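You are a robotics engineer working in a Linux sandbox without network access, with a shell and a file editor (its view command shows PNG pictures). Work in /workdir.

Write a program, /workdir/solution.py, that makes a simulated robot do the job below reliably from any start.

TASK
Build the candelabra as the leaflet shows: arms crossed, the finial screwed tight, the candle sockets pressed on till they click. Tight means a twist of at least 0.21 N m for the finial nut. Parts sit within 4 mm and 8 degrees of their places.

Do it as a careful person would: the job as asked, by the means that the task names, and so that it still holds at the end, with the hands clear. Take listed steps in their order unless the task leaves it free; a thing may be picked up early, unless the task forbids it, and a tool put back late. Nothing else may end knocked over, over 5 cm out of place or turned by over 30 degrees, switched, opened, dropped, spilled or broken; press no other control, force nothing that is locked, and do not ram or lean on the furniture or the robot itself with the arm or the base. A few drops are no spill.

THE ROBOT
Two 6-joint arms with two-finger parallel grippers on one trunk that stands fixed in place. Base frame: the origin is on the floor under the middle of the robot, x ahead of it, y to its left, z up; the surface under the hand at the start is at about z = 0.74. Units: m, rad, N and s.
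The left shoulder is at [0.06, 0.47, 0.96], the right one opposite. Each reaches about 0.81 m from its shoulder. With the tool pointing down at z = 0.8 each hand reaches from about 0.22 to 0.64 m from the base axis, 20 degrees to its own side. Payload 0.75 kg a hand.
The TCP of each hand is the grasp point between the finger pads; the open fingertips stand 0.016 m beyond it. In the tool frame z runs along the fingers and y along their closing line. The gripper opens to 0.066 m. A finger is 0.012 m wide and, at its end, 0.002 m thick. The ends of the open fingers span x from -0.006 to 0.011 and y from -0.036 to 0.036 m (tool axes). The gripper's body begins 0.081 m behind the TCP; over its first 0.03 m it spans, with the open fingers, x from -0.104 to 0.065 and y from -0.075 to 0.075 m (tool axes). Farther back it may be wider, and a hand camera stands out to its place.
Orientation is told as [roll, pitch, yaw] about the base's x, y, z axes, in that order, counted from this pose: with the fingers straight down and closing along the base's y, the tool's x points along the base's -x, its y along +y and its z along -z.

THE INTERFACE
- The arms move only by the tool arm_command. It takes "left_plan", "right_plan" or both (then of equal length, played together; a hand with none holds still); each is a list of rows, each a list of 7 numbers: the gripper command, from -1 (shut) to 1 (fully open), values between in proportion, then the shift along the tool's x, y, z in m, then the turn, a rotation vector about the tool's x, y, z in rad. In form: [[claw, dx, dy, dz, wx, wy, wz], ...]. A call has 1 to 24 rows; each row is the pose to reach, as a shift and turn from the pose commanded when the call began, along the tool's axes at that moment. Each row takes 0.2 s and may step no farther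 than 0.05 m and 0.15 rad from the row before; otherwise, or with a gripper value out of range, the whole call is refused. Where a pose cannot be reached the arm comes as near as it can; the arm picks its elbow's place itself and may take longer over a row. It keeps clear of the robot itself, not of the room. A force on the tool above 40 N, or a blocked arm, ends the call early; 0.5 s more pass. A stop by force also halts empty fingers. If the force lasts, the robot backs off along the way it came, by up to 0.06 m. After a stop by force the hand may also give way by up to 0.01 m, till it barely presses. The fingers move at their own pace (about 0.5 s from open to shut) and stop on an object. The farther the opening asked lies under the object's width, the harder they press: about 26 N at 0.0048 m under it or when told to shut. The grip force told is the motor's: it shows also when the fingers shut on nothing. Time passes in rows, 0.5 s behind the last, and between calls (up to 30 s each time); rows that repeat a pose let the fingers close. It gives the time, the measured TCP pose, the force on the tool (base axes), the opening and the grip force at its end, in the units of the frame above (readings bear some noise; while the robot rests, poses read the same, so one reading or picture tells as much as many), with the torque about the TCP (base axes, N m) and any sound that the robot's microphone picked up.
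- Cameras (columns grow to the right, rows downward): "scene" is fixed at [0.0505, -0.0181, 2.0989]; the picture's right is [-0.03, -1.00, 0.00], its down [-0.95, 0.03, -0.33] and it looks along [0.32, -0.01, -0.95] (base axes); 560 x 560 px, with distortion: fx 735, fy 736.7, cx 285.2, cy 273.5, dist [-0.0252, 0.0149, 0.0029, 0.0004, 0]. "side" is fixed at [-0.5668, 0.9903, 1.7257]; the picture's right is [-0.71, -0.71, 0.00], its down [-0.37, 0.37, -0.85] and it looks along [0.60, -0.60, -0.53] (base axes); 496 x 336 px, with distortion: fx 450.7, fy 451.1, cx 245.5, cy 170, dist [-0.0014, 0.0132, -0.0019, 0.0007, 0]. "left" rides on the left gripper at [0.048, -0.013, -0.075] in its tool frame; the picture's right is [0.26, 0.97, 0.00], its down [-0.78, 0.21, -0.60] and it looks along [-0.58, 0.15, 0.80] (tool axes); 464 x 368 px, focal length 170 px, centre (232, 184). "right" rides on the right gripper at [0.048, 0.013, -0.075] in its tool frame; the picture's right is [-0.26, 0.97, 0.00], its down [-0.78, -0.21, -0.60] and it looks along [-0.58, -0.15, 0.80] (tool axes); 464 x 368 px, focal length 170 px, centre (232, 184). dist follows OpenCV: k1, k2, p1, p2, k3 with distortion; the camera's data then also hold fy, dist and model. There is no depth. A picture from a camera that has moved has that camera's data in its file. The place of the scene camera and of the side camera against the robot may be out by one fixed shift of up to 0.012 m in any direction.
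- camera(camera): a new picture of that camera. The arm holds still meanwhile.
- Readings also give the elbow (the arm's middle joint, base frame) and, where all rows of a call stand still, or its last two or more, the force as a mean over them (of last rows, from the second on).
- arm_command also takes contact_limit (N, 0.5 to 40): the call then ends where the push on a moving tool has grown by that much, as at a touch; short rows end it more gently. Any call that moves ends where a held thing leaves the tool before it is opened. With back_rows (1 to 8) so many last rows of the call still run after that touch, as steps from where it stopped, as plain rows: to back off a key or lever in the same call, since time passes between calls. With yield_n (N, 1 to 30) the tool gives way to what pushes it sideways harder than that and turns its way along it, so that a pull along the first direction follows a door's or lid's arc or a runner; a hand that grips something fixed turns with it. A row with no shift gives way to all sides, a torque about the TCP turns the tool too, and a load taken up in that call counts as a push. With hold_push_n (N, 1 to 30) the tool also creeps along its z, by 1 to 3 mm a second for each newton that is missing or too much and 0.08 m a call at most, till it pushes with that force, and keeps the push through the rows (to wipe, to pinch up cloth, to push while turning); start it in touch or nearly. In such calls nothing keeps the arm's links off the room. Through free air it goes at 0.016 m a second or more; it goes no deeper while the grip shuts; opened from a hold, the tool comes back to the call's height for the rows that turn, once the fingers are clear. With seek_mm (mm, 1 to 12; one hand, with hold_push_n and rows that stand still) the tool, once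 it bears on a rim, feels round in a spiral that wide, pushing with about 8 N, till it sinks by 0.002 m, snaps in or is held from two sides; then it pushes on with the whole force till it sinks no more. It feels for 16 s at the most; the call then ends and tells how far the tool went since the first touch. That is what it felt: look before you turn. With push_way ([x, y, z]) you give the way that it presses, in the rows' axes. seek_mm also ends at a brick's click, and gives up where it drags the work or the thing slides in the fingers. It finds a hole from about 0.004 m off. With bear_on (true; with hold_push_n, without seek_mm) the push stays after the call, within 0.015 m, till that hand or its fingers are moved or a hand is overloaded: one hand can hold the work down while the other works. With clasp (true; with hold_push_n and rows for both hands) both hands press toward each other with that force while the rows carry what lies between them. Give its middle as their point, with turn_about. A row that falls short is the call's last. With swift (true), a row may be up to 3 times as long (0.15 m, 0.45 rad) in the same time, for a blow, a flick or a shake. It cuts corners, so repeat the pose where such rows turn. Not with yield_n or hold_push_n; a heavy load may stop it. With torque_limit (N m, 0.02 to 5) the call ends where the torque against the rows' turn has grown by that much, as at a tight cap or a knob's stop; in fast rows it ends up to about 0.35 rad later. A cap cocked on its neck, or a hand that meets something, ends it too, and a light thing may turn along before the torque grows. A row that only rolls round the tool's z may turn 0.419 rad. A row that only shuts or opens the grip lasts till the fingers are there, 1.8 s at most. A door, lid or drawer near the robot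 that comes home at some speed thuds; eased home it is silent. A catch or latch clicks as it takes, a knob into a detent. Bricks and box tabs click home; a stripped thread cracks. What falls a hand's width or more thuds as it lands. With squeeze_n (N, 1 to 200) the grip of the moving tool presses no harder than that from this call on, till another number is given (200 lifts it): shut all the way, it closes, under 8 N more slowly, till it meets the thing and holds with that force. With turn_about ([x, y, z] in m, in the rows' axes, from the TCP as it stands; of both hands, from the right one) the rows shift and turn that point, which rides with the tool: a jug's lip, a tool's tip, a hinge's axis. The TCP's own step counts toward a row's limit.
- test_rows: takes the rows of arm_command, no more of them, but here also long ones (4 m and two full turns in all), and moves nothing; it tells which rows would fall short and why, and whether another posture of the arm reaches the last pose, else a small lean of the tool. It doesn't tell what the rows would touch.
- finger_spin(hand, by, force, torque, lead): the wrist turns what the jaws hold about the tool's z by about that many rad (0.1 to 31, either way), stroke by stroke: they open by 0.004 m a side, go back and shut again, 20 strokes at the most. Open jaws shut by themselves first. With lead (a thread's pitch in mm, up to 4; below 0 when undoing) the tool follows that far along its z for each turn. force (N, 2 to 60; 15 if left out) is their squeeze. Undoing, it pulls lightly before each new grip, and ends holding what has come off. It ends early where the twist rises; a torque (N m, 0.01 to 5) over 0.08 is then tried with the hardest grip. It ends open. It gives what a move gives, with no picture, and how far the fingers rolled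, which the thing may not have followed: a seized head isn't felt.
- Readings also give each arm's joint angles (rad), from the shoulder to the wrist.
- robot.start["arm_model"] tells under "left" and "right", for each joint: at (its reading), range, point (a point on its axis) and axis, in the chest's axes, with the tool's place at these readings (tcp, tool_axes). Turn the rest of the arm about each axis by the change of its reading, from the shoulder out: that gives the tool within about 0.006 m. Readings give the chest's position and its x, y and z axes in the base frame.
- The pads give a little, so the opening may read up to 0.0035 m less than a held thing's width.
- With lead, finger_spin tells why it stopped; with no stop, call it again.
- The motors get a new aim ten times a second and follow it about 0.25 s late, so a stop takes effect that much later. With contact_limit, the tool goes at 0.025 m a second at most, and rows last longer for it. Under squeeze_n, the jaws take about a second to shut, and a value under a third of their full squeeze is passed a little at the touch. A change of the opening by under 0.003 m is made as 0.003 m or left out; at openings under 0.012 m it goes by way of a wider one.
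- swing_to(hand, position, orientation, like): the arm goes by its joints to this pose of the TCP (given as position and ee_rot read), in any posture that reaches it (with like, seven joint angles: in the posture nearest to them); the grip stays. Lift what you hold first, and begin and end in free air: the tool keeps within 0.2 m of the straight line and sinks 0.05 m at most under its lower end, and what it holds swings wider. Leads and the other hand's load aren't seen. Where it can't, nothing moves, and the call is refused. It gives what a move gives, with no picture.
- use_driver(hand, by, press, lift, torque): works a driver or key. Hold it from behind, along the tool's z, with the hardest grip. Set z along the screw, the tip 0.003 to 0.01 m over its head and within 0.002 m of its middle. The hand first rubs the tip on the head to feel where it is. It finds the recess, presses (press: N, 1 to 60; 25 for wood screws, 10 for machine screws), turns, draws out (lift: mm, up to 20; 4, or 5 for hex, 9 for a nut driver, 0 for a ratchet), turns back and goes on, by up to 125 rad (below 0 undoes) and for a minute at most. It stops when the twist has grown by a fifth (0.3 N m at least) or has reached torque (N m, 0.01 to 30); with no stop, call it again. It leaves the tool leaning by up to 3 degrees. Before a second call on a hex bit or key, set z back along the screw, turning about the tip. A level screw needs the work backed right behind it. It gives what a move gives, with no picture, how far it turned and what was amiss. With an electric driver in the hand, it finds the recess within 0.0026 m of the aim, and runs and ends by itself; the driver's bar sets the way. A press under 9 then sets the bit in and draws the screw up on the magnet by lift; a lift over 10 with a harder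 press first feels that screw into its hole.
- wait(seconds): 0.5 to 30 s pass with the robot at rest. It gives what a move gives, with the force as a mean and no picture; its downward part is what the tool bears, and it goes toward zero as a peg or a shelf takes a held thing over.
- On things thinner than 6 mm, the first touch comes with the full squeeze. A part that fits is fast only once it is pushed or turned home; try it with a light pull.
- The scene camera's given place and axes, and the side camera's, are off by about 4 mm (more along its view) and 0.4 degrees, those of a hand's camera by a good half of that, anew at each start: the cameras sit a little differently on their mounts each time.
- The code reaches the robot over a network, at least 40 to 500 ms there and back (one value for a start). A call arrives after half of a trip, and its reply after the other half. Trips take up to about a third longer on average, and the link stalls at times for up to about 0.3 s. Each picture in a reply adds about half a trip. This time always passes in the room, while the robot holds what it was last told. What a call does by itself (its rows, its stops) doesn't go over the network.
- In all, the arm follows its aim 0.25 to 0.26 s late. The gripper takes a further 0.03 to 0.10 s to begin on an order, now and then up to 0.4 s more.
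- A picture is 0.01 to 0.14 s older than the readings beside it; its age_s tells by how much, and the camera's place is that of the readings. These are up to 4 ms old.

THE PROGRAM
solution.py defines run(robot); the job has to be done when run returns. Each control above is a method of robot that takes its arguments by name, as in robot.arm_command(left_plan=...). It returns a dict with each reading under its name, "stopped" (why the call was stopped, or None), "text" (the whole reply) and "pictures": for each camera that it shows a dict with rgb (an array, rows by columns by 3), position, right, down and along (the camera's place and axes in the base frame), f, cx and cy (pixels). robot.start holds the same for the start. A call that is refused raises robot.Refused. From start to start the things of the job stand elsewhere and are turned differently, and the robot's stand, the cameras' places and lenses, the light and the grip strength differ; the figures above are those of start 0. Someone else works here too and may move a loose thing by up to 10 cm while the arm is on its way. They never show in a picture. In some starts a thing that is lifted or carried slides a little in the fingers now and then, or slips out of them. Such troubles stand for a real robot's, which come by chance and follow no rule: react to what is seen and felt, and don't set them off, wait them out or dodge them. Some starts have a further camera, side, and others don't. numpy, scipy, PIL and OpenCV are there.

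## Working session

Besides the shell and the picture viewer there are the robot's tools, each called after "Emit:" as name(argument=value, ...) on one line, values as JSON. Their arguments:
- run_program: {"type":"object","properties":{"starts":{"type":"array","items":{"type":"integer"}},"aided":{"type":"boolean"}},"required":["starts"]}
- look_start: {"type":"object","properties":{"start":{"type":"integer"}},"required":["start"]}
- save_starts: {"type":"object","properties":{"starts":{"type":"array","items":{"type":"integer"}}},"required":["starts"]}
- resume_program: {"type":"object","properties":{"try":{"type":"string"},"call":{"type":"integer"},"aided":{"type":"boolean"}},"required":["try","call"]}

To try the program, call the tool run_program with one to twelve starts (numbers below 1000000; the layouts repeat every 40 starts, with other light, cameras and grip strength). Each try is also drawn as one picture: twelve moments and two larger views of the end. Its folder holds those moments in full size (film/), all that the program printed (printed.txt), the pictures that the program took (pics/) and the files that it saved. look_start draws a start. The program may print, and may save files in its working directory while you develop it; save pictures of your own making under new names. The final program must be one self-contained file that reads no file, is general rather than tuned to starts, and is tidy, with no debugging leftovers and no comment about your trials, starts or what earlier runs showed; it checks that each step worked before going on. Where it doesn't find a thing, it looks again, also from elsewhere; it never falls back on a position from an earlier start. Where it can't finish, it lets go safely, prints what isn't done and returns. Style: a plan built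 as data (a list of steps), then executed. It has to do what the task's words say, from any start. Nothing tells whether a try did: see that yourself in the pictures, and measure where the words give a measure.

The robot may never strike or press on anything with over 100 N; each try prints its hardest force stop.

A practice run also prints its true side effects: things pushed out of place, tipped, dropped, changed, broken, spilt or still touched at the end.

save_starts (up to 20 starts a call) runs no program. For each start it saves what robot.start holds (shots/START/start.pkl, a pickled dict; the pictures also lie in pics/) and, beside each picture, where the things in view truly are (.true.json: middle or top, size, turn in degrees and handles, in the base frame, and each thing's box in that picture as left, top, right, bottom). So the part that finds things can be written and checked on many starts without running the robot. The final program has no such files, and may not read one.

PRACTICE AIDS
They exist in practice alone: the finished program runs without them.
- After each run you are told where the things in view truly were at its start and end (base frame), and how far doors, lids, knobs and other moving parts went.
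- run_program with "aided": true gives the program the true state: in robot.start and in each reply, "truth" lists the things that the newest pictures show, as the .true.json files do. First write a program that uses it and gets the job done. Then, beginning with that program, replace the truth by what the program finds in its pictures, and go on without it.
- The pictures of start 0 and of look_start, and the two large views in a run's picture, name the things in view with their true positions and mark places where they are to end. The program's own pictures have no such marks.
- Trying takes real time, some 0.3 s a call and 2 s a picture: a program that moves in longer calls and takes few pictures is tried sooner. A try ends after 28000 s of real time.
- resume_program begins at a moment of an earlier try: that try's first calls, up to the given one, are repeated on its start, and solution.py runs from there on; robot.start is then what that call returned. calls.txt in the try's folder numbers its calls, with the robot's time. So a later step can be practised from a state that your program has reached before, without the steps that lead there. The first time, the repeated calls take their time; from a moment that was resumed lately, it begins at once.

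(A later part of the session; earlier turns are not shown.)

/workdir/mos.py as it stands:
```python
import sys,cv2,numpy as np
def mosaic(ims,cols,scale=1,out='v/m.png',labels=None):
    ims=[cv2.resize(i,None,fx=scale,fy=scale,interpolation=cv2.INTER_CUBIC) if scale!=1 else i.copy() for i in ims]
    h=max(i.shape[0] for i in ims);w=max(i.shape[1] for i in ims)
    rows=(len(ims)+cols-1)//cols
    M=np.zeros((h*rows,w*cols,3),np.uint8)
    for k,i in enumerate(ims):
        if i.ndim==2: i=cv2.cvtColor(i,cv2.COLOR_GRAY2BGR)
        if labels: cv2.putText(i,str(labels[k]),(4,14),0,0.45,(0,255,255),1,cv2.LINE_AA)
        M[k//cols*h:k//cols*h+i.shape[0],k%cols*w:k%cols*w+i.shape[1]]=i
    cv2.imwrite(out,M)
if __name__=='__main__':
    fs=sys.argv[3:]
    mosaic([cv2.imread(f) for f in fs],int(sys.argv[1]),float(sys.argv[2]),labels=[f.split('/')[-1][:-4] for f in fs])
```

```bash
cd /workdir; mkdir -p dev; cat > dev/core0.py <<'E'
import numpy as np, cv2, pickle
from scipy.spatial.transform import Rotation
np.set_printoptions(precision=4,suppress=True,linewidth=200)
UP=np.array([0.,0,1])
DOWNWARD=np.diag([-1.,1,-1])
JOINTS=[0,1,3,4,5,6]
def turn(w): return cv2.Rodrigues(np.asarray(w,float))[0]
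def turn_of(R): return Rotation.from_matrix(R).as_rotvec()
def rz(a): c,s=np.cos(a),np.sin(a); return np.array([[c,-s,0],[s,c,0],[0,0,1]])
def ry(a): c,s=np.cos(a),np.sin(a); return np.array([[c,0,s],[0,1,0],[-s,0,c]])
def wrap(a): return (a+np.pi)%(2*np.pi)-np.pi
def attitude(heading,lean=0.): return rz(heading)@ry(-lean)@DOWNWARD
L1,L2,L3,BEND=0.30585,0.3,0.19975,0.196
LO=np.array([-3.054,-1.815,0.3,-3.054,-1.83,-3.054]);HI=np.array([3.054,1.22,3.1,3.054,2.199,3.054])
class Arm:
    def __init__(s,robot,name):
        s.robot=robot;s.name=name;s.side=1 if name=='left' else -1
        s.S=np.array([.06,.47*s.side,.96]);s.off=np.zeros(6)
        s.mp=np.array([.0477,-.0127*s.side,-.0754]);s.mR=np.array([[.256*s.side,-.7758,-.5768],[.9667,.2054*s.side,.1528*s.side],[0,-.5967,.8025]])
        U,_,V=np.linalg.svd(s.mR);s.mR=U@V;s.mp0=s.mp.copy();s.mR0=s.mR.copy()
        s.edge=np.array([[3,27,18,4,3,3],[-3,3,1,-4,-3,-3]])*1e-3
        s.claw=1.;s.read(robot.start);s.qc=s.q-s.edge.mean(0)
    def fk(s,q):
        A=rz(q[0]);p=s.S+A@ry(q[1]+BEND)[:,2]*L1;A=A@ry(q[1]+q[2]);p=p+A[:,2]*L2
        R=A@rz(q[3])@ry(q[4])@rz(q[5]);return p+R[:,2]*L3,R
    def ik(s,p,R):
        w=p-R[:,2]*L3-s.S;d=np.linalg.norm(w)
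        c=(d*d-L1*L1-L2*L2)/(2*L1*L2)
        if abs(c)>1: return None
        e=np.arccos(c);q0=np.arctan2(w[1],w[0])
        q1=np.arctan2(np.hypot(w[0],w[1]),w[2])-np.arctan2(L2*np.sin(e),L1+L2*c)-BEND;q2=e+BEND
        M=(rz(q0)@ry(q1+q2)).T@R
        return np.array([q0,q1,q2,np.arctan2(M[1,2],M[0,2]),np.arccos(np.clip(M[2,2],-1,1)),np.arctan2(M[2,1],-M[2,0])])
    def read(s,r):
        s.r=r;n=s.name
        s.q=np.array(r[n+'_joint angles'])[JOINTS]*[-s.side,1,1,-s.side,1,-s.side]
        q=s.ik(np.array(r[n+'_position']),Rotation.from_euler('xyz',r[n+'_ee_rot']).as_matrix()@DOWNWARD)
        if q is not None and abs(q-s.q).max()<.02: s.q=q
        s.p,s.R=s.fk(s.q+s.off);s.width=r[n+'_gripper_width'];s.F=np.array(r[n+'_ft_force'])
    def send(s,qs,claws=None,**kw):
        for k in range(0,len(qs),24):
            p0,R0=s.fk(s.qc);rows=[]
            for i,q in enumerate(qs[k:k+24]):
                p,R=s.fk(q);rows.append([float(s.claw if claws is None else claws[k+i]),*map(float,R0.T@(p-p0)),*map(float,turn_of(R0.T@R))])
            r=s.robot.arm_command(**{s.name+'_plan':rows},**kw);s.read(r);s.qc=np.array(q);s.claw=rows[-1][0]
            if r['stopped'] or kw:
                print('   ',r['stopped'],[l for l in r['text'].split('\n') if not l.startswith(('left_','right_','chest','time')) and 'joints allow' not in l])
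            if r['stopped']:
                s.qc=s.q-s.edge.mean(0);break
        return r
    def lead(s,qs):
        out=[];prev=s.q;lag=s.q-s.qc
        for q in qs:
            d=q-prev
            lag=np.where(d>3e-4,s.edge[1],np.where(d<-3e-4,s.edge[0],lag));out.append(q-lag);prev=q
        return out
    def line(s,p,R=None,step=.035,**kw):
        R=s.R if R is None else R;p=np.array(p,float);w=turn_of(s.R.T@R)
        n=int(max(1,np.ceil(np.linalg.norm(p-s.p)/step),np.ceil(np.linalg.norm(w)/.11)))
        ts=list(np.arange(1,n+1)/n)
        if n>1 and step>.01: ts=ts[:-1]+[1-.3/n,1]
        qs=[s.ik(s.p+(p-s.p)*t,s.R@turn(w*t)) for t in ts]
        assert all(q is not None for q in qs),('unreachable',p)
        qs=[q-s.off for q in qs]
        assert all(((q>LO)&(q<HI)).all() for q in qs),('range',qs)
        return s.send(s.lead(qs),**kw)
    def joint(s,p,R):
        q=s.ik(np.array(p,float),R)-s.off
        ps=[s.fk(s.q+(q-s.q)*t) for t in np.linspace(0,1,21)]
        n=int(np.ceil(20*max(max(np.linalg.norm(a[0]-b[0])/.035,np.linalg.norm(turn_of(a[1].T@b[1]))/.11) for a,b in zip(ps,ps[1:]))))
        return s.send(s.lead([s.q+(q-s.q)*t for t in list(np.arange(1,n)/n)+[1-.3/n,1]]))
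    def settle(s,p,R=None,tol=.0005,n=6,verbose=False):
        R=s.R if R is None else R
        qt=s.ik(np.array(p,float),R)-s.off
        for k in range(n):
            e=qt-s.q
            if verbose: print('  settle',k,np.round((np.array(p)-s.p)*1000,1),np.round(e*1000,1),np.round((s.q-s.qc)*1000,1))
            if np.linalg.norm((s.p-p)*[1,1,.4])<tol and abs(e).max()<.01: break
            lag=s.q-s.qc
            act=abs(e)>np.array([.6,2.5,1.2,1.5,1.5,4])*1e-3
            want=np.where(e>0,np.minimum(s.edge[1],lag),np.maximum(s.edge[0],lag))
            s.send([np.where(act,qt-want,s.qc)])
    def grip(s,claw,**kw): return s.send([s.qc],[claw],**kw)
    def look(s):
        r=s.robot.camera(camera=s.name);p=r['pictures'][s.name]
        U,_,V=np.linalg.svd(np.array([p['right'],p['down'],p['along']]).T);R=U@V@s.mR0.T
        q=s.ik(np.array(p['position'])-R@s.mp0,R)
        if q is None or abs(q-s.q).max()>.02: q=s.q
        t,R=s.fk(q+s.off)
        v=dict(h=s.name,rgb=p['rgb'],q=q,q2=s.q,c=t+R@s.mp,R=R@s.mR,f=p['f'],tcp=t,tR=R,width=s.width,truth=r.get('truth'),given=(np.array(p['position']),U@V))
        LOG.append(v);return v
LOG=[]
def cal0(L,R):
    L.off=np.radians([.16,-.19,.54,-1.51,-1.59,.11]);L.mp=L.mp+np.array([4.31,.81,0])*1e-3;L.mR=turn(np.radians([.08,-.16,.1]))@L.mR
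    R.off=np.radians([.35,.07,.63,-1.11,-1.16,-.67]);R.mp=R.mp+np.array([4.75,1.01,2.1])*1e-3;R.mR=turn(np.radians([.17,.2,-.67]))@R.mR
    for a in(L,R): a.read(a.r)
def truth(robot,*names):
    r=robot.camera(camera='scene')
    for t in r['truth']:
        if not names or any(n in t['name'] for n in names): print('   T',t['name'],t['centre'],t['yaw'],t['tilt'],t['foot_top_z'])
    return r['truth']
E
cat > dev/e2.py <<'E'
def run(robot):
  try:
    L=Arm(robot,'left');R=Arm(robot,'right');cal0(L,R)
    L.joint([.25,.45,1.05],attitude(0))
    foot=np.array([.476,-.028,.74])
    az=np.arctan2(foot[1]+.47,foot[0]-.06);e=np.array([np.cos(az),np.sin(az),0])
    R.joint(foot+[0,0,.26],attitude(az,.7))
    for z,lean in((.20,.7),(.175,.9),(.16,.9)):
        R.line(foot+[0,0,z],attitude(az,lean));R.settle(foot+[0,0,z],attitude(az,lean),verbose=True);R.look()
    R.line(foot+[0,0,.26],attitude(az,.7))
    R.line(foot+[0,0,.24]-e*.1,attitude(az,.3));R.look()
    for p,lean,z in (([.337,-.157],0,.03),([.317,-.235],0,.04),([.317,-.235],.5,.04)):
        a=np.arctan2(p[1]+.47,p[0]-.06)
        R.joint([*p,.9],attitude(a,lean));R.line([*p,.74+z]);R.settle([*p,.74+z],attitude(a,lean),verbose=True);R.look();R.line([*p,.9])
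    for p,lean,z in (([.325,.05],0,.035),([.325,.05],.5,.025),([.37,.133],.6,.05)):
        a=np.arctan2(p[1]+.47,p[0]-.06)
        R.joint([*p,.88],attitude(a,lean+.1));R.line([*p,.74+z],attitude(a,lean));R.settle([*p,.74+z],attitude(a,lean),verbose=True);R.look();R.line([*p,.88],attitude(a,lean+.1))
    R.joint([.3,-.3,1.0],attitude(0))
    for p,lean,z,a in (([.331,.359],0,.035,-.95),([.331,.359],.4,.03,-.95),([.512,.29],.5,.025,-.4),([.401,.219],.5,.03,-1.39),([.307,.2025],.6,.05,-1.39)):
        L.joint([*p,.9],attitude(a,lean));L.line([*p,.74+z]);L.settle([*p,.74+z],attitude(a,lean),verbose=True);L.look();L.line([*p,.9])
  finally:
    pickle.dump(LOG,open('log.pkl','wb'))
E
cat dev/core0.py dev/e2.py > solution.py
```

```text
(no output)
```

Emit:
run_program(starts=[0], aided=true)

```text
start 0: the program crashed; ended at 51 s after 46 calls; force stops 0; side effects: none; picture: runs/006_start0/film.png
truly, at the start (base frame, m): candelabra foot middle [0.476, -0.028, 0.824], turned 102.0 degrees; faceted bead middle [0.638, 0.089, 0.754], turned 77.0 degrees; gem spacer middle [0.512, 0.29, 0.746], turned 156.0 degrees; faceted bead middle [0.577, 0.242, 0.754], turned 170.0 degrees; candelabra arm middle [0.465, 0.136, 0.763], turned 2.0 degrees; faceted bead middle [0.325, 0.05, 0.754], turned 138.0 degrees; candelabra arm middle [0.401, 0.219, 0.763], turned 10.0 degrees; drip ring middle [0.337, -0.157, 0.747], turned -95.0 degrees; taper candle middle [0.538, -0.201, 0.8], turned -102.0 degrees; drip ring middle [0.609, -0.083, 0.747], turned -5.0 degrees; taper candle middle [0.527, -0.252, 0.8], turned -102.0 degrees; drip ring middle [0.317, -0.032, 0.747], turned 162.0 degrees; taper candle middle [0.516, -0.303, 0.8], turned -102.0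 degrees; drip ring middle [0.61, 0.0, 0.747], turned 157.0 degrees; taper candle middle [0.505, -0.353, 0.8], turned -102.0 degrees; finial nut middle [0.331, 0.359, 0.755], turned -145.0 degrees
truly, at the end (base frame, m): candelabra foot middle [0.476, -0.028, 0.824], turned 102.0 degrees; faceted bead middle [0.638, 0.089, 0.754], turned 77.0 degrees; gem spacer middle [0.512, 0.29, 0.746], turned 156.0 degrees; faceted bead middle [0.577, 0.242, 0.754], turned 170.0 degrees; candelabra arm middle [0.465, 0.136, 0.763], turned 2.0 degrees; faceted bead middle [0.325, 0.05, 0.754], turned 138.0 degrees; candelabra arm middle [0.401, 0.219, 0.763], turned 10.0 degrees; drip ring middle [0.337, -0.157, 0.747], turned -95.0 degrees; taper candle middle [0.538, -0.201, 0.8], turned -102.0 degrees; drip ring middle [0.609, -0.083, 0.747], turned -5.0 degrees; taper candle middle [0.527, -0.252, 0.8], turned -102.0 degrees; drip ring middle [0.317, -0.032, 0.747], turned 162.0 degrees; taper candle middle [0.516, -0.303, 0.8], turned -102.0 degrees; drip ring middle [0.61, 0.0, 0.747], turned 157.0 degrees; taper candle middle [0.505, -0.353, 0.8], turned -102.0 degrees; finial nut middle [0.331, 0.359, 0.755], turned -145.0 degrees
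 -0.4 -10.2  -2.6   9.4  -8.6 -12.3] [-2.6 37.2  3.6 -5.4 11.6  9.3]
  settle 0 [3.1 1.5 8.4] [ -0.7  -7.7 -10.1 -52.5   2.3  54.2] [ -2.3  10.7  11.1  56.5   0.7 -57.2]
  settle 1 [-0.6  3.9  7.6] [  6.   -8.  -10.2 -39.6   8.5  47.8] [  -3.    35.    28.2   96.1  -11.5 -105. ]
  settle 2 [-2.6  2.2  1.9] [  4.5  -4.2   3.8  40.6  -5.5 -53.8] [ -7.5  39.2  24.4  55.5  -6.  -51.2]
  settle 3 [ 2.  -0.6  3.4] [ -3.5  -4.1  -3.2  18.7   2.  -21.8] [ -4.   43.3   4.2 -22.7   1.   24.8]
  settle 4 [ 0.4  0.4 -0.4] [  2.3   2.3  -2.7 -86.3   0.5  94. ] [  0.7  41.   20.7  63.6  -3.5 -69.2]
  settle 5 [-1.8  1.2 -2. ] [  2.6   2.9   0.1  36.7   1.  -46.2] [ -5.6  40.4  20.6  26.9  -4.  -23. ]
  settle 0 [3.6 1.6 4.4] [ -3.8 -12.7   4.2  -0.8 -14.3   6.6] [-0.2  9.8  8.5  5.2 -1.2 -8.3]
  settle 1 [2.7 2.7 4.9] [ -1.1  -6.5 -10.8   1.7   9.5  -5.1] [ 4.1 33.5 11.8  2.7 -6.5 -3.2]
  settle 2 [ 0.4  0.1 -0.5] [-1.4  1.8 -1.   2.2 -1.5 -4.9] [ 5.5 31.7 19.  -6.2 -5.   7.9]
  settle 0 [-0.9  4.5  3.4] [ 8.7 -9.9  0.4  7.6 -3.3  2.9] [-4.9 11.3  3.7  3.8  1.1 -9.6]
  settle 1 [-0.2  0.2  2.7] [ 2.  -6.  -3.1 -3.6 12.4 -0.8] [-6.9 33.   7.1 -0.4 -9.4 -5.9]
  settle 2 [-0.8 -0.5 -1.2] [-0.7  1.5  3.8  3.1 -5.  -6. ] [-6.2 31.5 14.2  0.9 -4.4 -0.7]
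  settle 3 [ 0.5  0.4 -0.4] [ 0.9  4.  -5.2 -3.3  4.5  4.8] [ 2.1 29.   6.2 -0.7 -1.5 -1.8]
  settle 4 [-0.8  1.2  1.2] [ 3.1 -3.2 -0.3  3.   2.7 -2. ] [-6.1  6.2 18.3  1.  -5.7 -1. ]
  settle 5 [ 0.3 -1.7  0.3] [-3.  -4.2  6.4 -3.5 -5.8 -8.1] [-3.1 31.2 11.6 -0.5  0.   5.1]
Traceback (most recent call last):
  File "solution.py", line 115, in run
    R.joint([*p,.9],attitude(a,lean));R.line([*p,.74+z]);R.settle([*p,.74+z],attitude(a,lean),verbose=True);R.look();R.line([*p,.9])
                                      ~~~~~~^^^^^^^^^^^^
  File "solution.py", line 65, in line
    assert all(((q>LO)&(q<HI)).all() for q in qs),('range',qs)
           ~~~^^^^^^^^^^^^^^^^^^^^^^^^^^^^^^^^^^^
AssertionError: ('range', [array([ 0.7392, -0.0474,  2.4147,  0.0206,  0.2869,  0.0113]), array([0.737 , 0.0487, 2.4435, 0.029 , 0.162 , 0.001 ]), array([ 0.7348,  0.156 ,  2.4601,  0.1532,  0.0382, -0.1252]), array([ 0.7333,  0.2364,  2.4642,  3.1142,  0.087 , -3.0877]), array([ 0.7326,  0.2719,  2.4641,  3.1273,  0.1223, -3.1014])])
```

```bash
cd /workdir; P=runs/006_start0/pics; python3 mos.py 3 1.35 $(ls $P/*right.png | tail -n +2)
```

```text
(no output)
```

View /workdir/v/m.png

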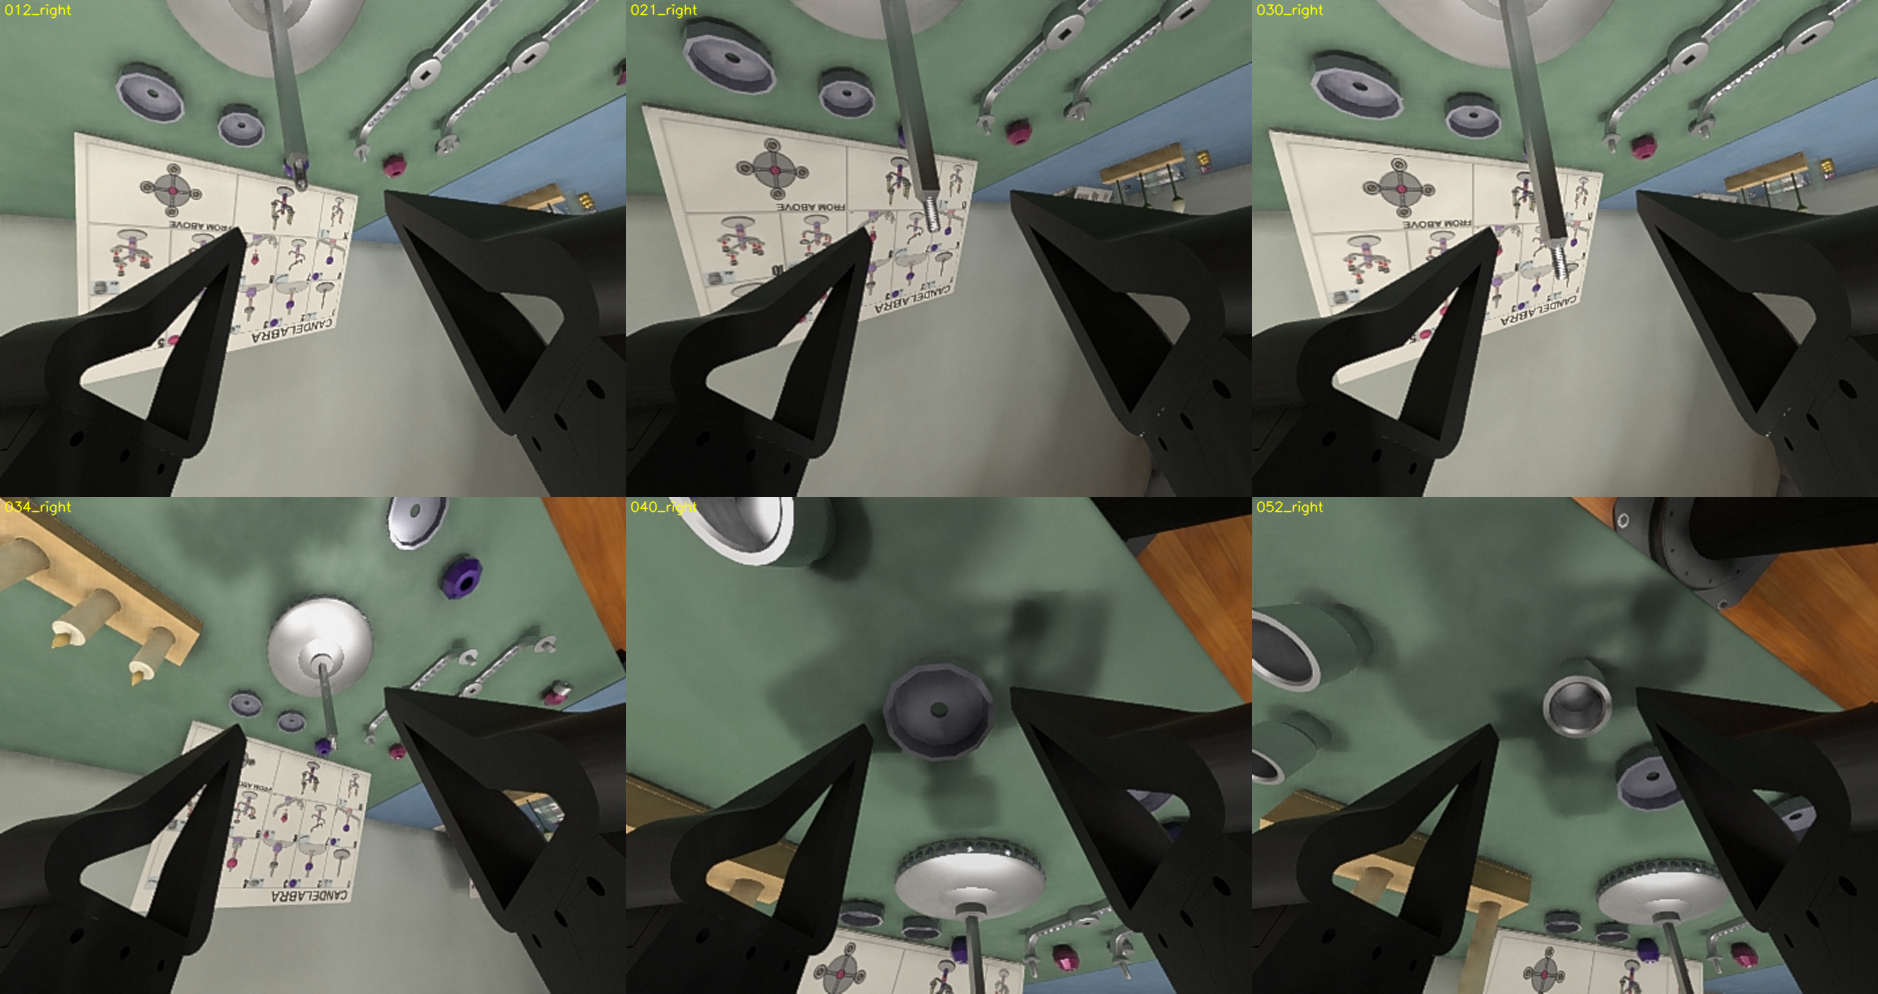

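```bash
cd /workdir; cat > dev/e3.py <<'E'
def run(robot):
  try:
    L=Arm(robot,'left');R=Arm(robot,'right');cal0(L,R)
    L.joint([.25,.45,1.05],attitude(0))
    def see(A,p,z,hd,lean,up=.9):
        try:
            A.joint([*p,up],attitude(hd,lean));A.line([*p,.74+z]);A.settle([*p,.74+z],attitude(hd,lean),n=2);v=A.look();v['at']=p;A.line([*p,up])
        except Exception as e: print('fail',p,repr(e)[:200])
    see(R,[.317,-.235],.04,2.0,.6)
    see(R,[.337,-.157],.03,2.0,.6)
    see(R,[.325,.05],.03,1.3,.6,.86)
    see(R,[.325,.05],.05,1.3,.15,.83)
    see(R,[.35,.11],.06,1.3,.7,.85)
    R.joint([.3,-.2,1.0],attitude(0))
    see(R,[.527,-.252],.125,-.1,.8,.95)
    R.joint([.3,-.3,1.0],attitude(0))
    see(L,[.331,.359],.04,-.95,0)
    see(L,[.331,.359],.04,.8,0.6)
    see(L,[.512,.29],.025,.7,0.6)
    see(L,[.401,.219],.03,-1.39,0.6)
    see(L,[.401,.219],.04,-1.39,0.)
    see(L,[.307,.2025],.06,-1.9,0.7)
  finally:
    pickle.dump(LOG,open('log.pkl','wb'))
E
cat dev/core0.py dev/e3.py > solution.py
cat > rect.py <<'E'
import numpy as np,cv2,pickle
from mos import mosaic
def proj(v,P):
    q=(np.asarray(P)-v['c'])@v['R'];return q[...,:2]/q[...,2:]*v['f']+[231.5,183.5]
def plane(v,o,ex,ey,w,h,s=10,grid=5):
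    x=(np.arange(w*s)-w*s/2+.5)/s/1000;y=(h*s/2-.5-np.arange(h*s))/s/1000
    P=np.array(o)+x[None,:,None]*ex+y[:,None,None]*ey
    u=proj(v,P).astype(np.float32)
    im=cv2.remap(np.ascontiguousarray(v['rgb'][...,::-1]),u[...,0],u[...,1],cv2.INTER_CUBIC)
    im=(255*(im/255.)**.7).astype(np.uint8)
    if grid:
        for a in np.arange(-200,200,grid):
            for b in np.arange(-200,200,grid):
                c=(int(w*s/2+a*s),int(h*s/2-b*s))
                if 0<=c[0]<w*s and 0<=c[1]<h*s: cv2.circle(im,c,1 if (a or b) else 3,(0,0,255) if a%10==0 and b%10==0 else (255,255,0),-1)
    return im
def side(v,o,w=60,h=60,s=8,**k):
    d=np.array(o)-v['c'];d[2]=0;d/=np.linalg.norm(d)
    return plane(v,o,np.array([d[1],-d[0],0]),np.array([0,0,1.]),w,h,s,**k)
def top(v,o,w=60,h=60,s=8,yaw=0,**k):
    return plane(v,o,np.array([np.cos(yaw),np.sin(yaw),0]),np.array([-np.sin(yaw),np.cos(yaw),0]),w,h,s,**k)
E
```

```text
(no output)
```

Emit:
run_program(starts=[0], aided=true)

```text
start 0: the program ran to its end; ended at 111 s after 76 calls; force stops 0; side effects: none; picture: runs/007_start0/film.png
truly, at the start (base frame, m): candelabra foot middle [0.476, -0.028, 0.824], turned 102.0 degrees; faceted bead middle [0.638, 0.089, 0.754], turned 77.0 degrees; gem spacer middle [0.512, 0.29, 0.746], turned 156.0 degrees; faceted bead middle [0.577, 0.242, 0.754], turned 170.0 degrees; candelabra arm middle [0.465, 0.136, 0.763], turned 2.0 degrees; faceted bead middle [0.325, 0.05, 0.754], turned 138.0 degrees; candelabra arm middle [0.401, 0.219, 0.763], turned 10.0 degrees; drip ring middle [0.337, -0.157, 0.747], turned -95.0 degrees; taper candle middle [0.538, -0.201, 0.8], turned -102.0 degrees; drip ring middle [0.609, -0.083, 0.747], turned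 -5.0 degrees; taper candle middle [0.527, -0.252, 0.8], turned -102.0 degrees; drip ring middle [0.317, -0.032, 0.747], turned 162.0 degrees; taper candle middle [0.516, -0.303, 0.8], turned -102.0 degrees; drip ring middle [0.61, 0.0, 0.747], turned 157.0 degrees; taper candle middle [0.505, -0.353, 0.8], turned -102.0 degrees; finial nut middle [0.331, 0.359, 0.755], turned -145.0 degrees
truly, at the end (base frame, m): candelabra foot middle [0.476, -0.028, 0.824], turned 102.0 degrees; faceted bead middle [0.638, 0.089, 0.754], turned 77.0 degrees; gem spacer middle [0.512, 0.29, 0.746], turned 156.0 degrees; faceted bead middle [0.577, 0.242, 0.754], turned 170.0 degrees; candelabra arm middle [0.465, 0.136, 0.763], turned 2.0 degrees; faceted bead middle [0.325, 0.05, 0.754], turned 138.0 degrees; candelabra arm middle [0.401, 0.219, 0.763], turned 10.0 degrees; drip ring middle [0.337, -0.157, 0.747], turned -95.0 degrees; taper candle middle [0.538, -0.201, 0.8], turned -102.0 degrees; drip ring middle [0.609, -0.083, 0.747], turned -5.0 degrees; taper candle middle [0.527, -0.252, 0.8], turned -102.0 degrees; drip ring middle [0.317, -0.032, 0.747], turned 162.0 degrees; taper candle middle [0.516, -0.303, 0.8], turned -102.0 degrees; drip ring middle [0.61, 0.0, 0.747], turned 157.0 degrees; taper candle middle [0.505, -0.353, 0.8], turned -102.0 degrees; finial nut middle [0.331, 0.359, 0.755], turned -145.0 degrees
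```

```bash
cd /workdir; cat > t.py <<'E'
from rect import *
A=pickle.load(open('runs/006_start0/log.pkl','rb'));B=pickle.load(open('runs/007_start0/log.pkl','rb'))
ims=[side(A[2],[.476,-.028,.89]),side(A[5],[.476,-.028,.76],150,150,3.2),top(A[4],[.337,-.157,.754]),side(B[1],[.337,-.157,.75]),
side(B[0],[.317,-.235,.76]),side(B[2],[.325,.05,.76]),top(B[3],[.325,.05,.768]),side(B[4],[.370,.133,.76]),
side(B[5],[.527,-.252,.84]),top(B[6],[.331,.359,.755],yaw=np.radians(-145)),side(B[8],[.512,.29,.75]),top(B[10],[.401,.219,.748],yaw=np.radians(10))]
mosaic([np.rot90(i,0).copy() for i in ims],4,labels='rod z.89,foot z.76,ring z.754,ring z.75,socket .76,bead .76,bead .768,armtip .76,candle .84,finial,spacer .75,hub .748'.split(','))
E
python3 t.py
```

```text
(no output)
```

View /workdir/v/m.png

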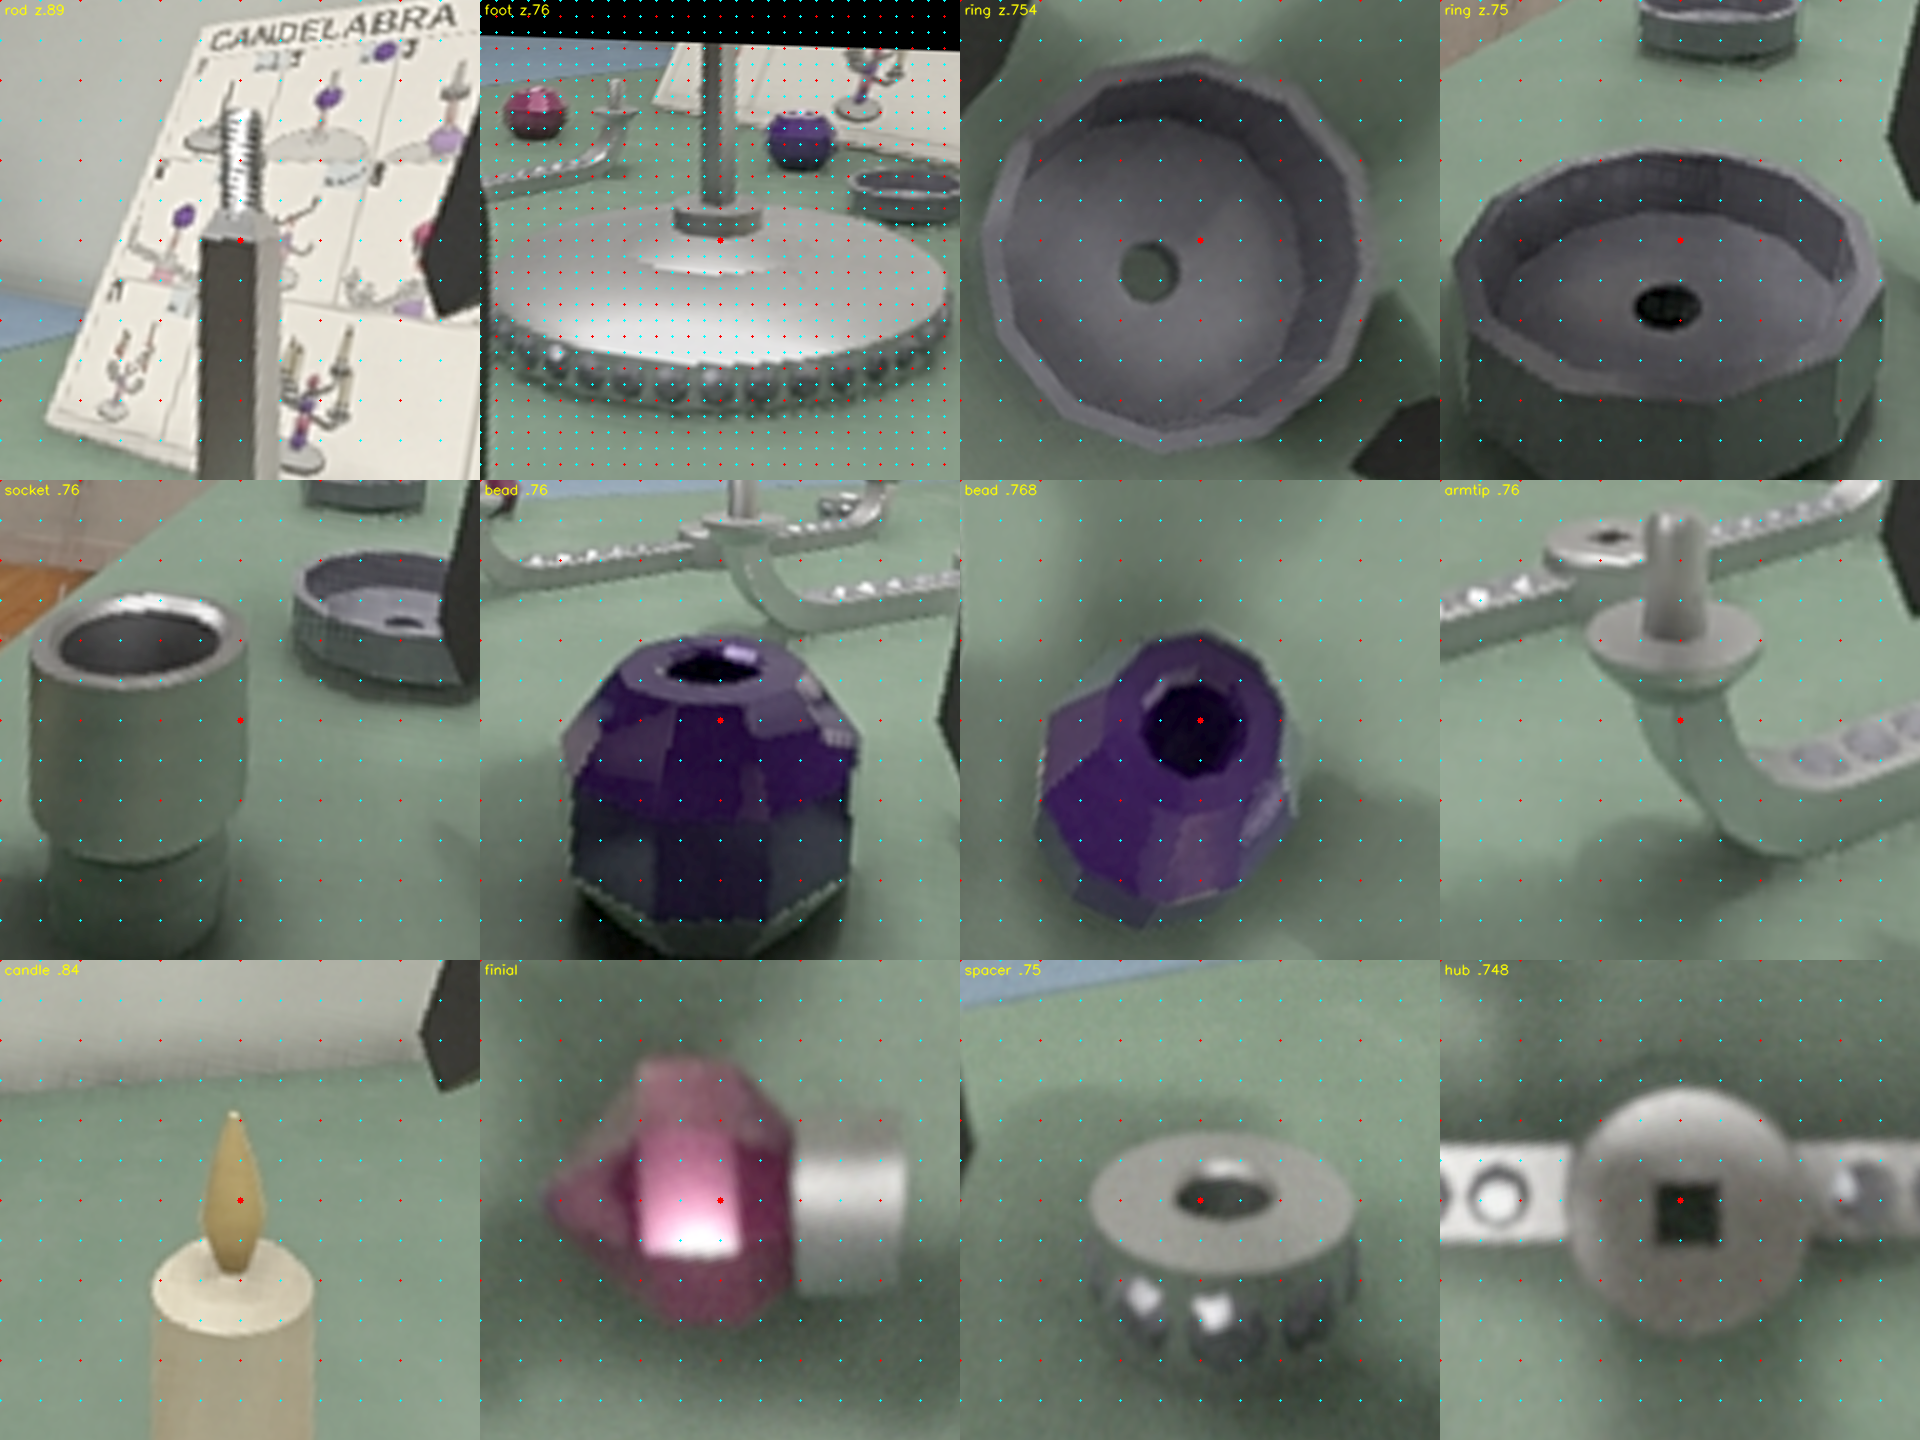

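```bash
cd /workdir
cat > dev/e4.py <<'E'
def T(robot,name,near):
    r=robot.camera(camera='scene')
    ts=[t for t in r['truth'] if name in t['name']]
    t=min(ts,key=lambda t:np.linalg.norm(np.array(t['centre'])[:len(near)]-near));print('   T',t['name'],t['centre'],t['yaw'],t['tilt'],t['foot_top_z'])
    return t
def st(A,tag=''): print(tag,A.name,'p',A.p,'w',A.width,'gf',A.r[A.name+'_gripper_force'],'F',A.F,'M',A.r[A.name+'_wrist_torque'],'t',A.r['time'])
def run(robot):
  try:
    L=Arm(robot,'left');R=Arm(robot,'right');cal0(L,R)
    R.joint([.25,-.4,1.05],attitude(0))
    foot=np.array([.476,-.028,.74])
    hd=np.radians(-78+20);Rr=attitude(hd,.6)
    L.joint(foot+[0,0,.22],Rr);L.line(foot+[0,0,.13],Rr);L.settle(foot+[0,0,.13],Rr,n=3);st(L,'open');L.look()
    L.grip(-1,squeeze_n=3);st(L,'soft');T(robot,'foot',foot)
    L.grip(-1,squeeze_n=200);L.read(robot.wait(seconds=1));st(L,'hard');T(robot,'foot',foot)
    L.line(L.p+[0,0,.025],step=.005);L.read(robot.wait(seconds=1));st(L,'up');T(robot,'foot',foot);L.look()
    L.read(robot.wait(seconds=5));st(L,'up');T(robot,'foot',foot)
    L.line([.425,.03,L.p[2]],attitude(np.radians(-40),.6),step=.01);L.read(robot.wait(seconds=1));st(L,'moved');T(robot,'foot',foot)
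    L.line(L.p-[0,0,.02],step=.004);L.read(robot.wait(seconds=1));st(L,'down');T(robot,'foot',foot)
    L.grip(0);st(L,'open');t=T(robot,'foot',foot)
    L.line(L.p+[0,0,.09])
    foot=np.array([*t['centre'][:2],.74])
    b=np.array([.577,.242,.757]);Rr=attitude(-.42,.4)
    L.joint(b+[0,0,.1],Rr);L.grip(1);L.line(b,Rr);L.settle(b,Rr,n=3);st(L,'at bead');L.grip(-1);st(L,'grip');T(robot,'bead',b);L.look()
    L.line(b+[0,0,.2]);st(L,'lift');T(robot,'bead',L.p);L.look()
    Rr=attitude(-.88,.4);g=foot+[0,0,.169+.014+.012]
    L.line(g+[0,0,.02],Rr);L.line(g,Rr);L.settle(g,Rr,n=3);st(L,'over');t=T(robot,'bead',L.p);L.look()
    g=L.p+g-t['centre'];L.settle(g,Rr,verbose=True);t=T(robot,'bead',L.p);L.look()
    for k in range(8):
        L.line(g-[0,0,.01*(k+1)],Rr,step=.004,contact_limit=6);st(L,'in');T(robot,'bead',L.p);T(robot,'foot',foot)
    L.look()
    L.grip(.6);st(L,'open');T(robot,'bead',foot);L.line(L.p+[0,0,.1])
  finally:
    pickle.dump(LOG,open('log.pkl','wb'))
E
cat dev/core0.py dev/e4.py > solution.py
```

```text
(no output)
```

Emit:
run_program(starts=[0], aided=true)

```text
start 0: the program ran to its end; ended at 81 s after 82 calls; force stops 0; side effects: none; picture: runs/008_start0/film.png
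truly, at the start (base frame, m): candelabra foot middle [0.476, -0.028, 0.824], turned 102.0 degrees; faceted bead middle [0.638, 0.089, 0.754], turned 77.0 degrees; gem spacer middle [0.512, 0.29, 0.746], turned 156.0 degrees; faceted bead middle [0.577, 0.242, 0.754], turned 170.0 degrees; candelabra arm middle [0.465, 0.136, 0.763], turned 2.0 degrees; faceted bead middle [0.325, 0.05, 0.754], turned 138.0 degrees; candelabra arm middle [0.401, 0.219, 0.763], turned 10.0 degrees; drip ring middle [0.337, -0.157, 0.747], turned -95.0 degrees; taper candle middle [0.538, -0.201, 0.8], turned -102.0 degrees; drip ring middle [0.609, -0.083, 0.747], turned -5.0 degrees; taper candle middle [0.527, -0.252, 0.8], turned -102.0 degrees; drip ring middle [0.317, -0.032, 0.747], turned 162.0 degrees; taper candle middle [0.516, -0.303, 0.8], turned -102.0 degrees; drip ring middle [0.61, 0.0, 0.747], turned 157.0 degrees; taper candle middle [0.505, -0.353, 0.8], turned -102.0 degrees; finial nut middle [0.331, 0.359, 0.755], turned -145.0 degrees
truly, at the end (base frame, m): candelabra foot middle [0.445, 0.03, 0.824], turned 140.0 degrees; faceted bead middle [0.638, 0.089, 0.754], turned 77.0 degrees; gem spacer middle [0.512, 0.29, 0.746], turned 156.0 degrees; faceted bead middle [0.445, 0.03, 0.788], turned 143.0 degrees; candelabra arm middle [0.465, 0.136, 0.763], turned 2.0 degrees; faceted bead middle [0.325, 0.05, 0.754], turned 138.0 degrees; candelabra arm middle [0.401, 0.219, 0.763], turned 10.0 degrees; drip ring middle [0.337, -0.157, 0.747], turned -95.0 degrees; taper candle middle [0.538, -0.201, 0.8], turned -102.0 degrees; drip ring middle [0.609, -0.083, 0.747], turned -5.0 degrees; taper candle middle [0.527, -0.252, 0.8], turned -102.0 degrees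; drip ring middle [0.317, -0.032, 0.747], turned 162.0 degrees; taper candle middle [0.516, -0.303, 0.8], turned -102.0 degrees; drip ring middle [0.61, 0.0, 0.747], turned 157.0 degrees; taper candle middle [0.505, -0.353, 0.8], turned -102.0 degrees; finial nut middle [0.331, 0.359, 0.755], turned -145.0 degrees
2 21.5 -3.1 -7.6  0.2]
  settle 2 [-0.7  0.2  0. ] [-0.5 -4.3  8.2 -0.8 -7.2 -2.9] [-4.4 41.5 13.3 -3.2 -0.4  0.6]
  settle 3 [-0.6 -0.5 -2.5] [-0.5  6.2 -3.9 -2.7  4.5 -1.6] [-4.4 35.4  4.9 -1.3 -1.5 -0.7]
  settle 4 [-0.1 -1.  -0.2] [-1.3  2.5 -3.5  0.3  0.6 -0.4] [-3.6  0.5 21.5  3.7 -3.6 -1.9]
  settle 5 [-0.6 -0.4  1.3] [-3.1 -3.1  1.6  6.5 -1.1 -4.4] [ 6.1  6.1 19.9 -2.5 -1.9  2.1]
   T faceted bead [0.442, 0.031, 0.928] 143.0 1 [0.914, 0.943]
    None []
in left p [0.4432 0.0324 0.9215] w 0.0368 gf 26.7 F [-1.   1.3  0.4] M [0.04, 0.01, 0.01] t 65.0
   T faceted bead [0.443, 0.032, 0.919] 143.0 1 [0.904, 0.933]
   T candelabra foot [0.445, 0.03, 0.824] 140.0 0 [0.74, 0.909]
    None []
in left p [0.4456 0.0313 0.9141] w 0.0368 gf 26.0 F [ 0.6 -1.   1. ] M [0.0, 0.08, -0.03] t 66.8
   T faceted bead [0.445, 0.031, 0.911] 143.0 1 [0.896, 0.925]
   T candelabra foot [0.445, 0.03, 0.824] 140.0 0 [0.74, 0.909]
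    None []
in left p [0.4447 0.0306 0.9037] w 0.0368 gf 26.0 F [ 1.7 -0.7  0.6] M [0.09, -0.01, -0.01] t 68.6
   T faceted bead [0.444, 0.03, 0.901] 143.0 1 [0.886, 0.915]
   T candelabra foot [0.445, 0.03, 0.824] 140.0 0 [0.74, 0.909]
    None []
in left p [0.4442 0.0312 0.8937] w 0.0368 gf 25.8 F [ 2.1 -1.8  1.3] M [0.09, -0.04, 0.01] t 70.3
   T faceted bead [0.444, 0.031, 0.891] 143.0 1 [0.877, 0.905]
   T candelabra foot [0.445, 0.03, 0.824] 140.0 0 [0.74, 0.909]
    None []
in left p [0.4442 0.0314 0.8859] w 0.0368 gf 25.8 F [ 0.8 -0.8  1.2] M [0.04, 0.07, 0.04] t 72.0
   T faceted bead [0.444, 0.031, 0.883] 143.0 1 [0.869, 0.897]
   T candelabra foot [0.445, 0.03, 0.824] 140.0 0 [0.74, 0.909]
    None []
in left p [0.4441 0.0313 0.8762] w 0.0368 gf 25.9 F [ 3.  -0.8  2.3] M [0.1, 0.01, 0.01] t 73.9
   T faceted bead [0.444, 0.031, 0.873] 143.0 0 [0.859, 0.887]
   T candelabra foot [0.445, 0.03, 0.824] 140.0 0 [0.74, 0.909]
    None []
in left p [0.4442 0.0313 0.8655] w 0.0368 gf 26.0 F [ 1.2 -1.2  0.9] M [0.01, 0.09, 0.02] t 75.7
   T faceted bead [0.444, 0.031, 0.863] 143.0 0 [0.848, 0.877]
   T candelabra foot [0.445, 0.03, 0.824] 140.0 0 [0.74, 0.909]
    None []
in left p [0.4441 0.0313 0.8574] w 0.0368 gf 25.7 F [ 0.4 -0.9  1.2] M [0.07, 0.02, -0.01] t 77.6
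   T faceted bead [0.444, 0.031, 0.854] 143.0 1 [0.84, 0.869]
   T candelabra foot [0.445, 0.03, 0.824] 140.0 0 [0.74, 0.909]
open left p [0.4432 0.0325 0.8539] w 0.0529 gf 0.1 F [0.7 0.3 0.9] M [0.08, 0.03, 0.02] t 79.5
   T faceted bead [0.445, 0.03, 0.788] 143.0 0 [0.774, 0.802]
```

```bash
cd /workdir; head -c 3500 $(ls -d runs/* | tail -1)/printed.txt
```

```text
open left p [ 0.4767 -0.0271  0.8668] w 0.066 gf 0.0 F [ 4.2 -4.3 -0.4] M [0.02, 0.08, 0.02] t 9.5
    None []
soft left p [ 0.4754 -0.0267  0.8664] w 0.0103 gf 3.3 F [ 1.  -0.9  0.3] M [-0.11, -0.04, -0.01] t 14.3
   T candelabra foot [0.476, -0.028, 0.824] 102.0 0 [0.74, 0.909]
    None []
hard left p [ 0.4753 -0.0265  0.8664] w 0.0099 gf 25.5 F [ 3.9 -2.4 -0.1] M [0.01, 0.21, -0.15] t 17.1
   T candelabra foot [0.476, -0.028, 0.824] 102.0 0 [0.74, 0.909]
up left p [ 0.4732 -0.0188  0.8678] w 0.0092 gf 22.9 F [  0.2   0.3 -10.9] M [-0.04, 0.05, -0.11] t 21.0
   T candelabra foot [0.474, -0.02, 0.824] 110.0 0 [0.74, 0.909]
up left p [ 0.4717 -0.0202  0.869 ] w 0.0087 gf 22.2 F [  0.6   1.3 -11.4] M [-0.04, 0.08, -0.14] t 27.2
   T candelabra foot [0.473, -0.022, 0.824] 114.0 0 [0.74, 0.909]
moved left p [0.4369 0.0355 0.8718] w 0.0078 gf 19.9 F [10.5 -6.8 -1.5] M [-0.01, -0.1, 0.02] t 31.2
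   T candelabra foot [0.442, 0.032, 0.827] 140.0 3 [0.739, 0.916]
down left p [0.4417 0.0333 0.867 ] w 0.0078 gf 19.6 F [-0.6  6.2 16.9] M [0.04, 0.01, 0.1] t 35.1
   T candelabra foot [0.445, 0.03, 0.824] 140.0 0 [0.74, 0.909]
open left p [0.4275 0.0287 0.8493] w 0.0331 gf 0.4 F [1.3 0.4 1.5] M [0.11, 0.01, 0.05] t 36.5
   T candelabra foot [0.445, 0.03, 0.824] 140.0 0 [0.74, 0.909]
at bead left p [0.5779 0.2415 0.7574] w 0.066 gf 0.1 F [ 4.9 -3.2 -0.9] M [0.07, 0.15, 0.01] t 46.1
grip left p [0.5761 0.2389 0.7576] w 0.0368 gf 26.2 F [ 4.7 -2.5 -0.4] M [0.03, 0.09, 0.01] t 47.7
   T faceted bead [0.576, 0.241, 0.754] 170.0 0 [0.74, 0.768]
lift left p [0.575  0.243  0.9534] w 0.0368 gf 26.3 F [ 0.2  0.4 -2.1] M [-0.06, -0.06, 0.04] t 50.3
   T faceted bead [0.575, 0.245, 0.951] 169.0 1 [0.937, 0.965]
over left p [0.4443 0.0302 0.9314] w 0.0368 gf 26.0 F [ 3.4 -4.7 -0.7] M [0.07, 0.0, 0.01] t 56.9
   T faceted bead [0.444, 0.03, 0.929] 143.0 1 [0.915, 0.943]
  settle 0 [1. 0. 6.] [ 0.8 -5.7 -9.1  1.8  9.3  2.6] [-4.9 33.9  5.1  2.   0.5 -5. ]
  settle 1 [-0.2 -0.3  2.9] [-0.3 -3.4 -3.5 -0.9  4.6 -2.5] [-4.6 37.2 21.5 -3.1 -7.6  0.2]
  settle 2 [-0.7  0.2  0. ] [-0.5 -4.3  8.2 -0.8 -7.2 -2.9] [-4.4 41.5 13.3 -3.2 -0.4  0.6]
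  settle 3 [-0.6 -0.5 -2.5] [-0.5  6.2 -3.9 -2.7  4.5 -1.6] [-4.4 35.4  4.9 -1.3 -1.5 -0.7]
  settle 4 [-0.1 -1.  -0.2] [-1.3  2.5 -3.5  0.3  0.6 -0.4] [-3.6  0.5 21.5  3.7 -3.6 -1.9]
  settle 5 [-0.6 -0.4  1.3] [-3.1 -3.1  1.6  6.5 -1.1 -4.4] [ 6.1  6.1 19.9 -2.5 -1.9  2.1]
   T faceted bead [0.442, 0.031, 0.928] 143.0 1 [0.914, 0.943]
    None []
in left p [0.4432 0.0324 0.9215] w 0.0368 gf 26.7 F [-1.   1.3  0.4] M [0.04, 0.01, 0.01] t 65.0
   T faceted bead [0.443, 0.032, 0.919] 143.0 1 [0.904, 0.933]
   T candelabra foot [0.445, 0.03, 0.824] 140.0 0 [0.74, 0.909]
    None []
in left p [0.4456 0.0313 0.9141] w 0.0368 gf 26.0 F [ 0.6 -1.   1. ] M [0.0, 0.08, -0.03] t 66.8
   T faceted bead [0.445, 0.031, 0.911] 143.0 1 [0.896, 0.925]
   T candelabra foot [0.445, 0.03, 0.824] 140.0 0 [0.74, 0.909]
    None []
in left p [0.4447 0.0306 0.9037] w 0.0368 gf 26.0 F [ 1.7 -0.7  0.6] M [0.09, -0.01, -0.01] t 68.6
   T faceted bead [0.444, 0.03, 0.901] 143.0 1 [0.886, 0.915]
   T candelabra foot [0.445, 0.03, 0.824] 140.0 0 [0.74, 0.909]
    None []
in left p [0.4442 0.0312 0.8937] w 0.0368 gf 25.8 F [ 2.1 -1.8  1.3] M [0.09, -0.04, 0.01] t 70.3
   T faceted bead [0.444, 0.031, 0.891] 143.0 1 [0.877, 0.905]
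   T candelabra foot [0.445, 0.03, 0.824] 140.0 0 [0.74, 0.909]
    None []
in left p [0.4442 0.0314 0.8859] w 0.0368 gf 25.8 F [ 0.8
```

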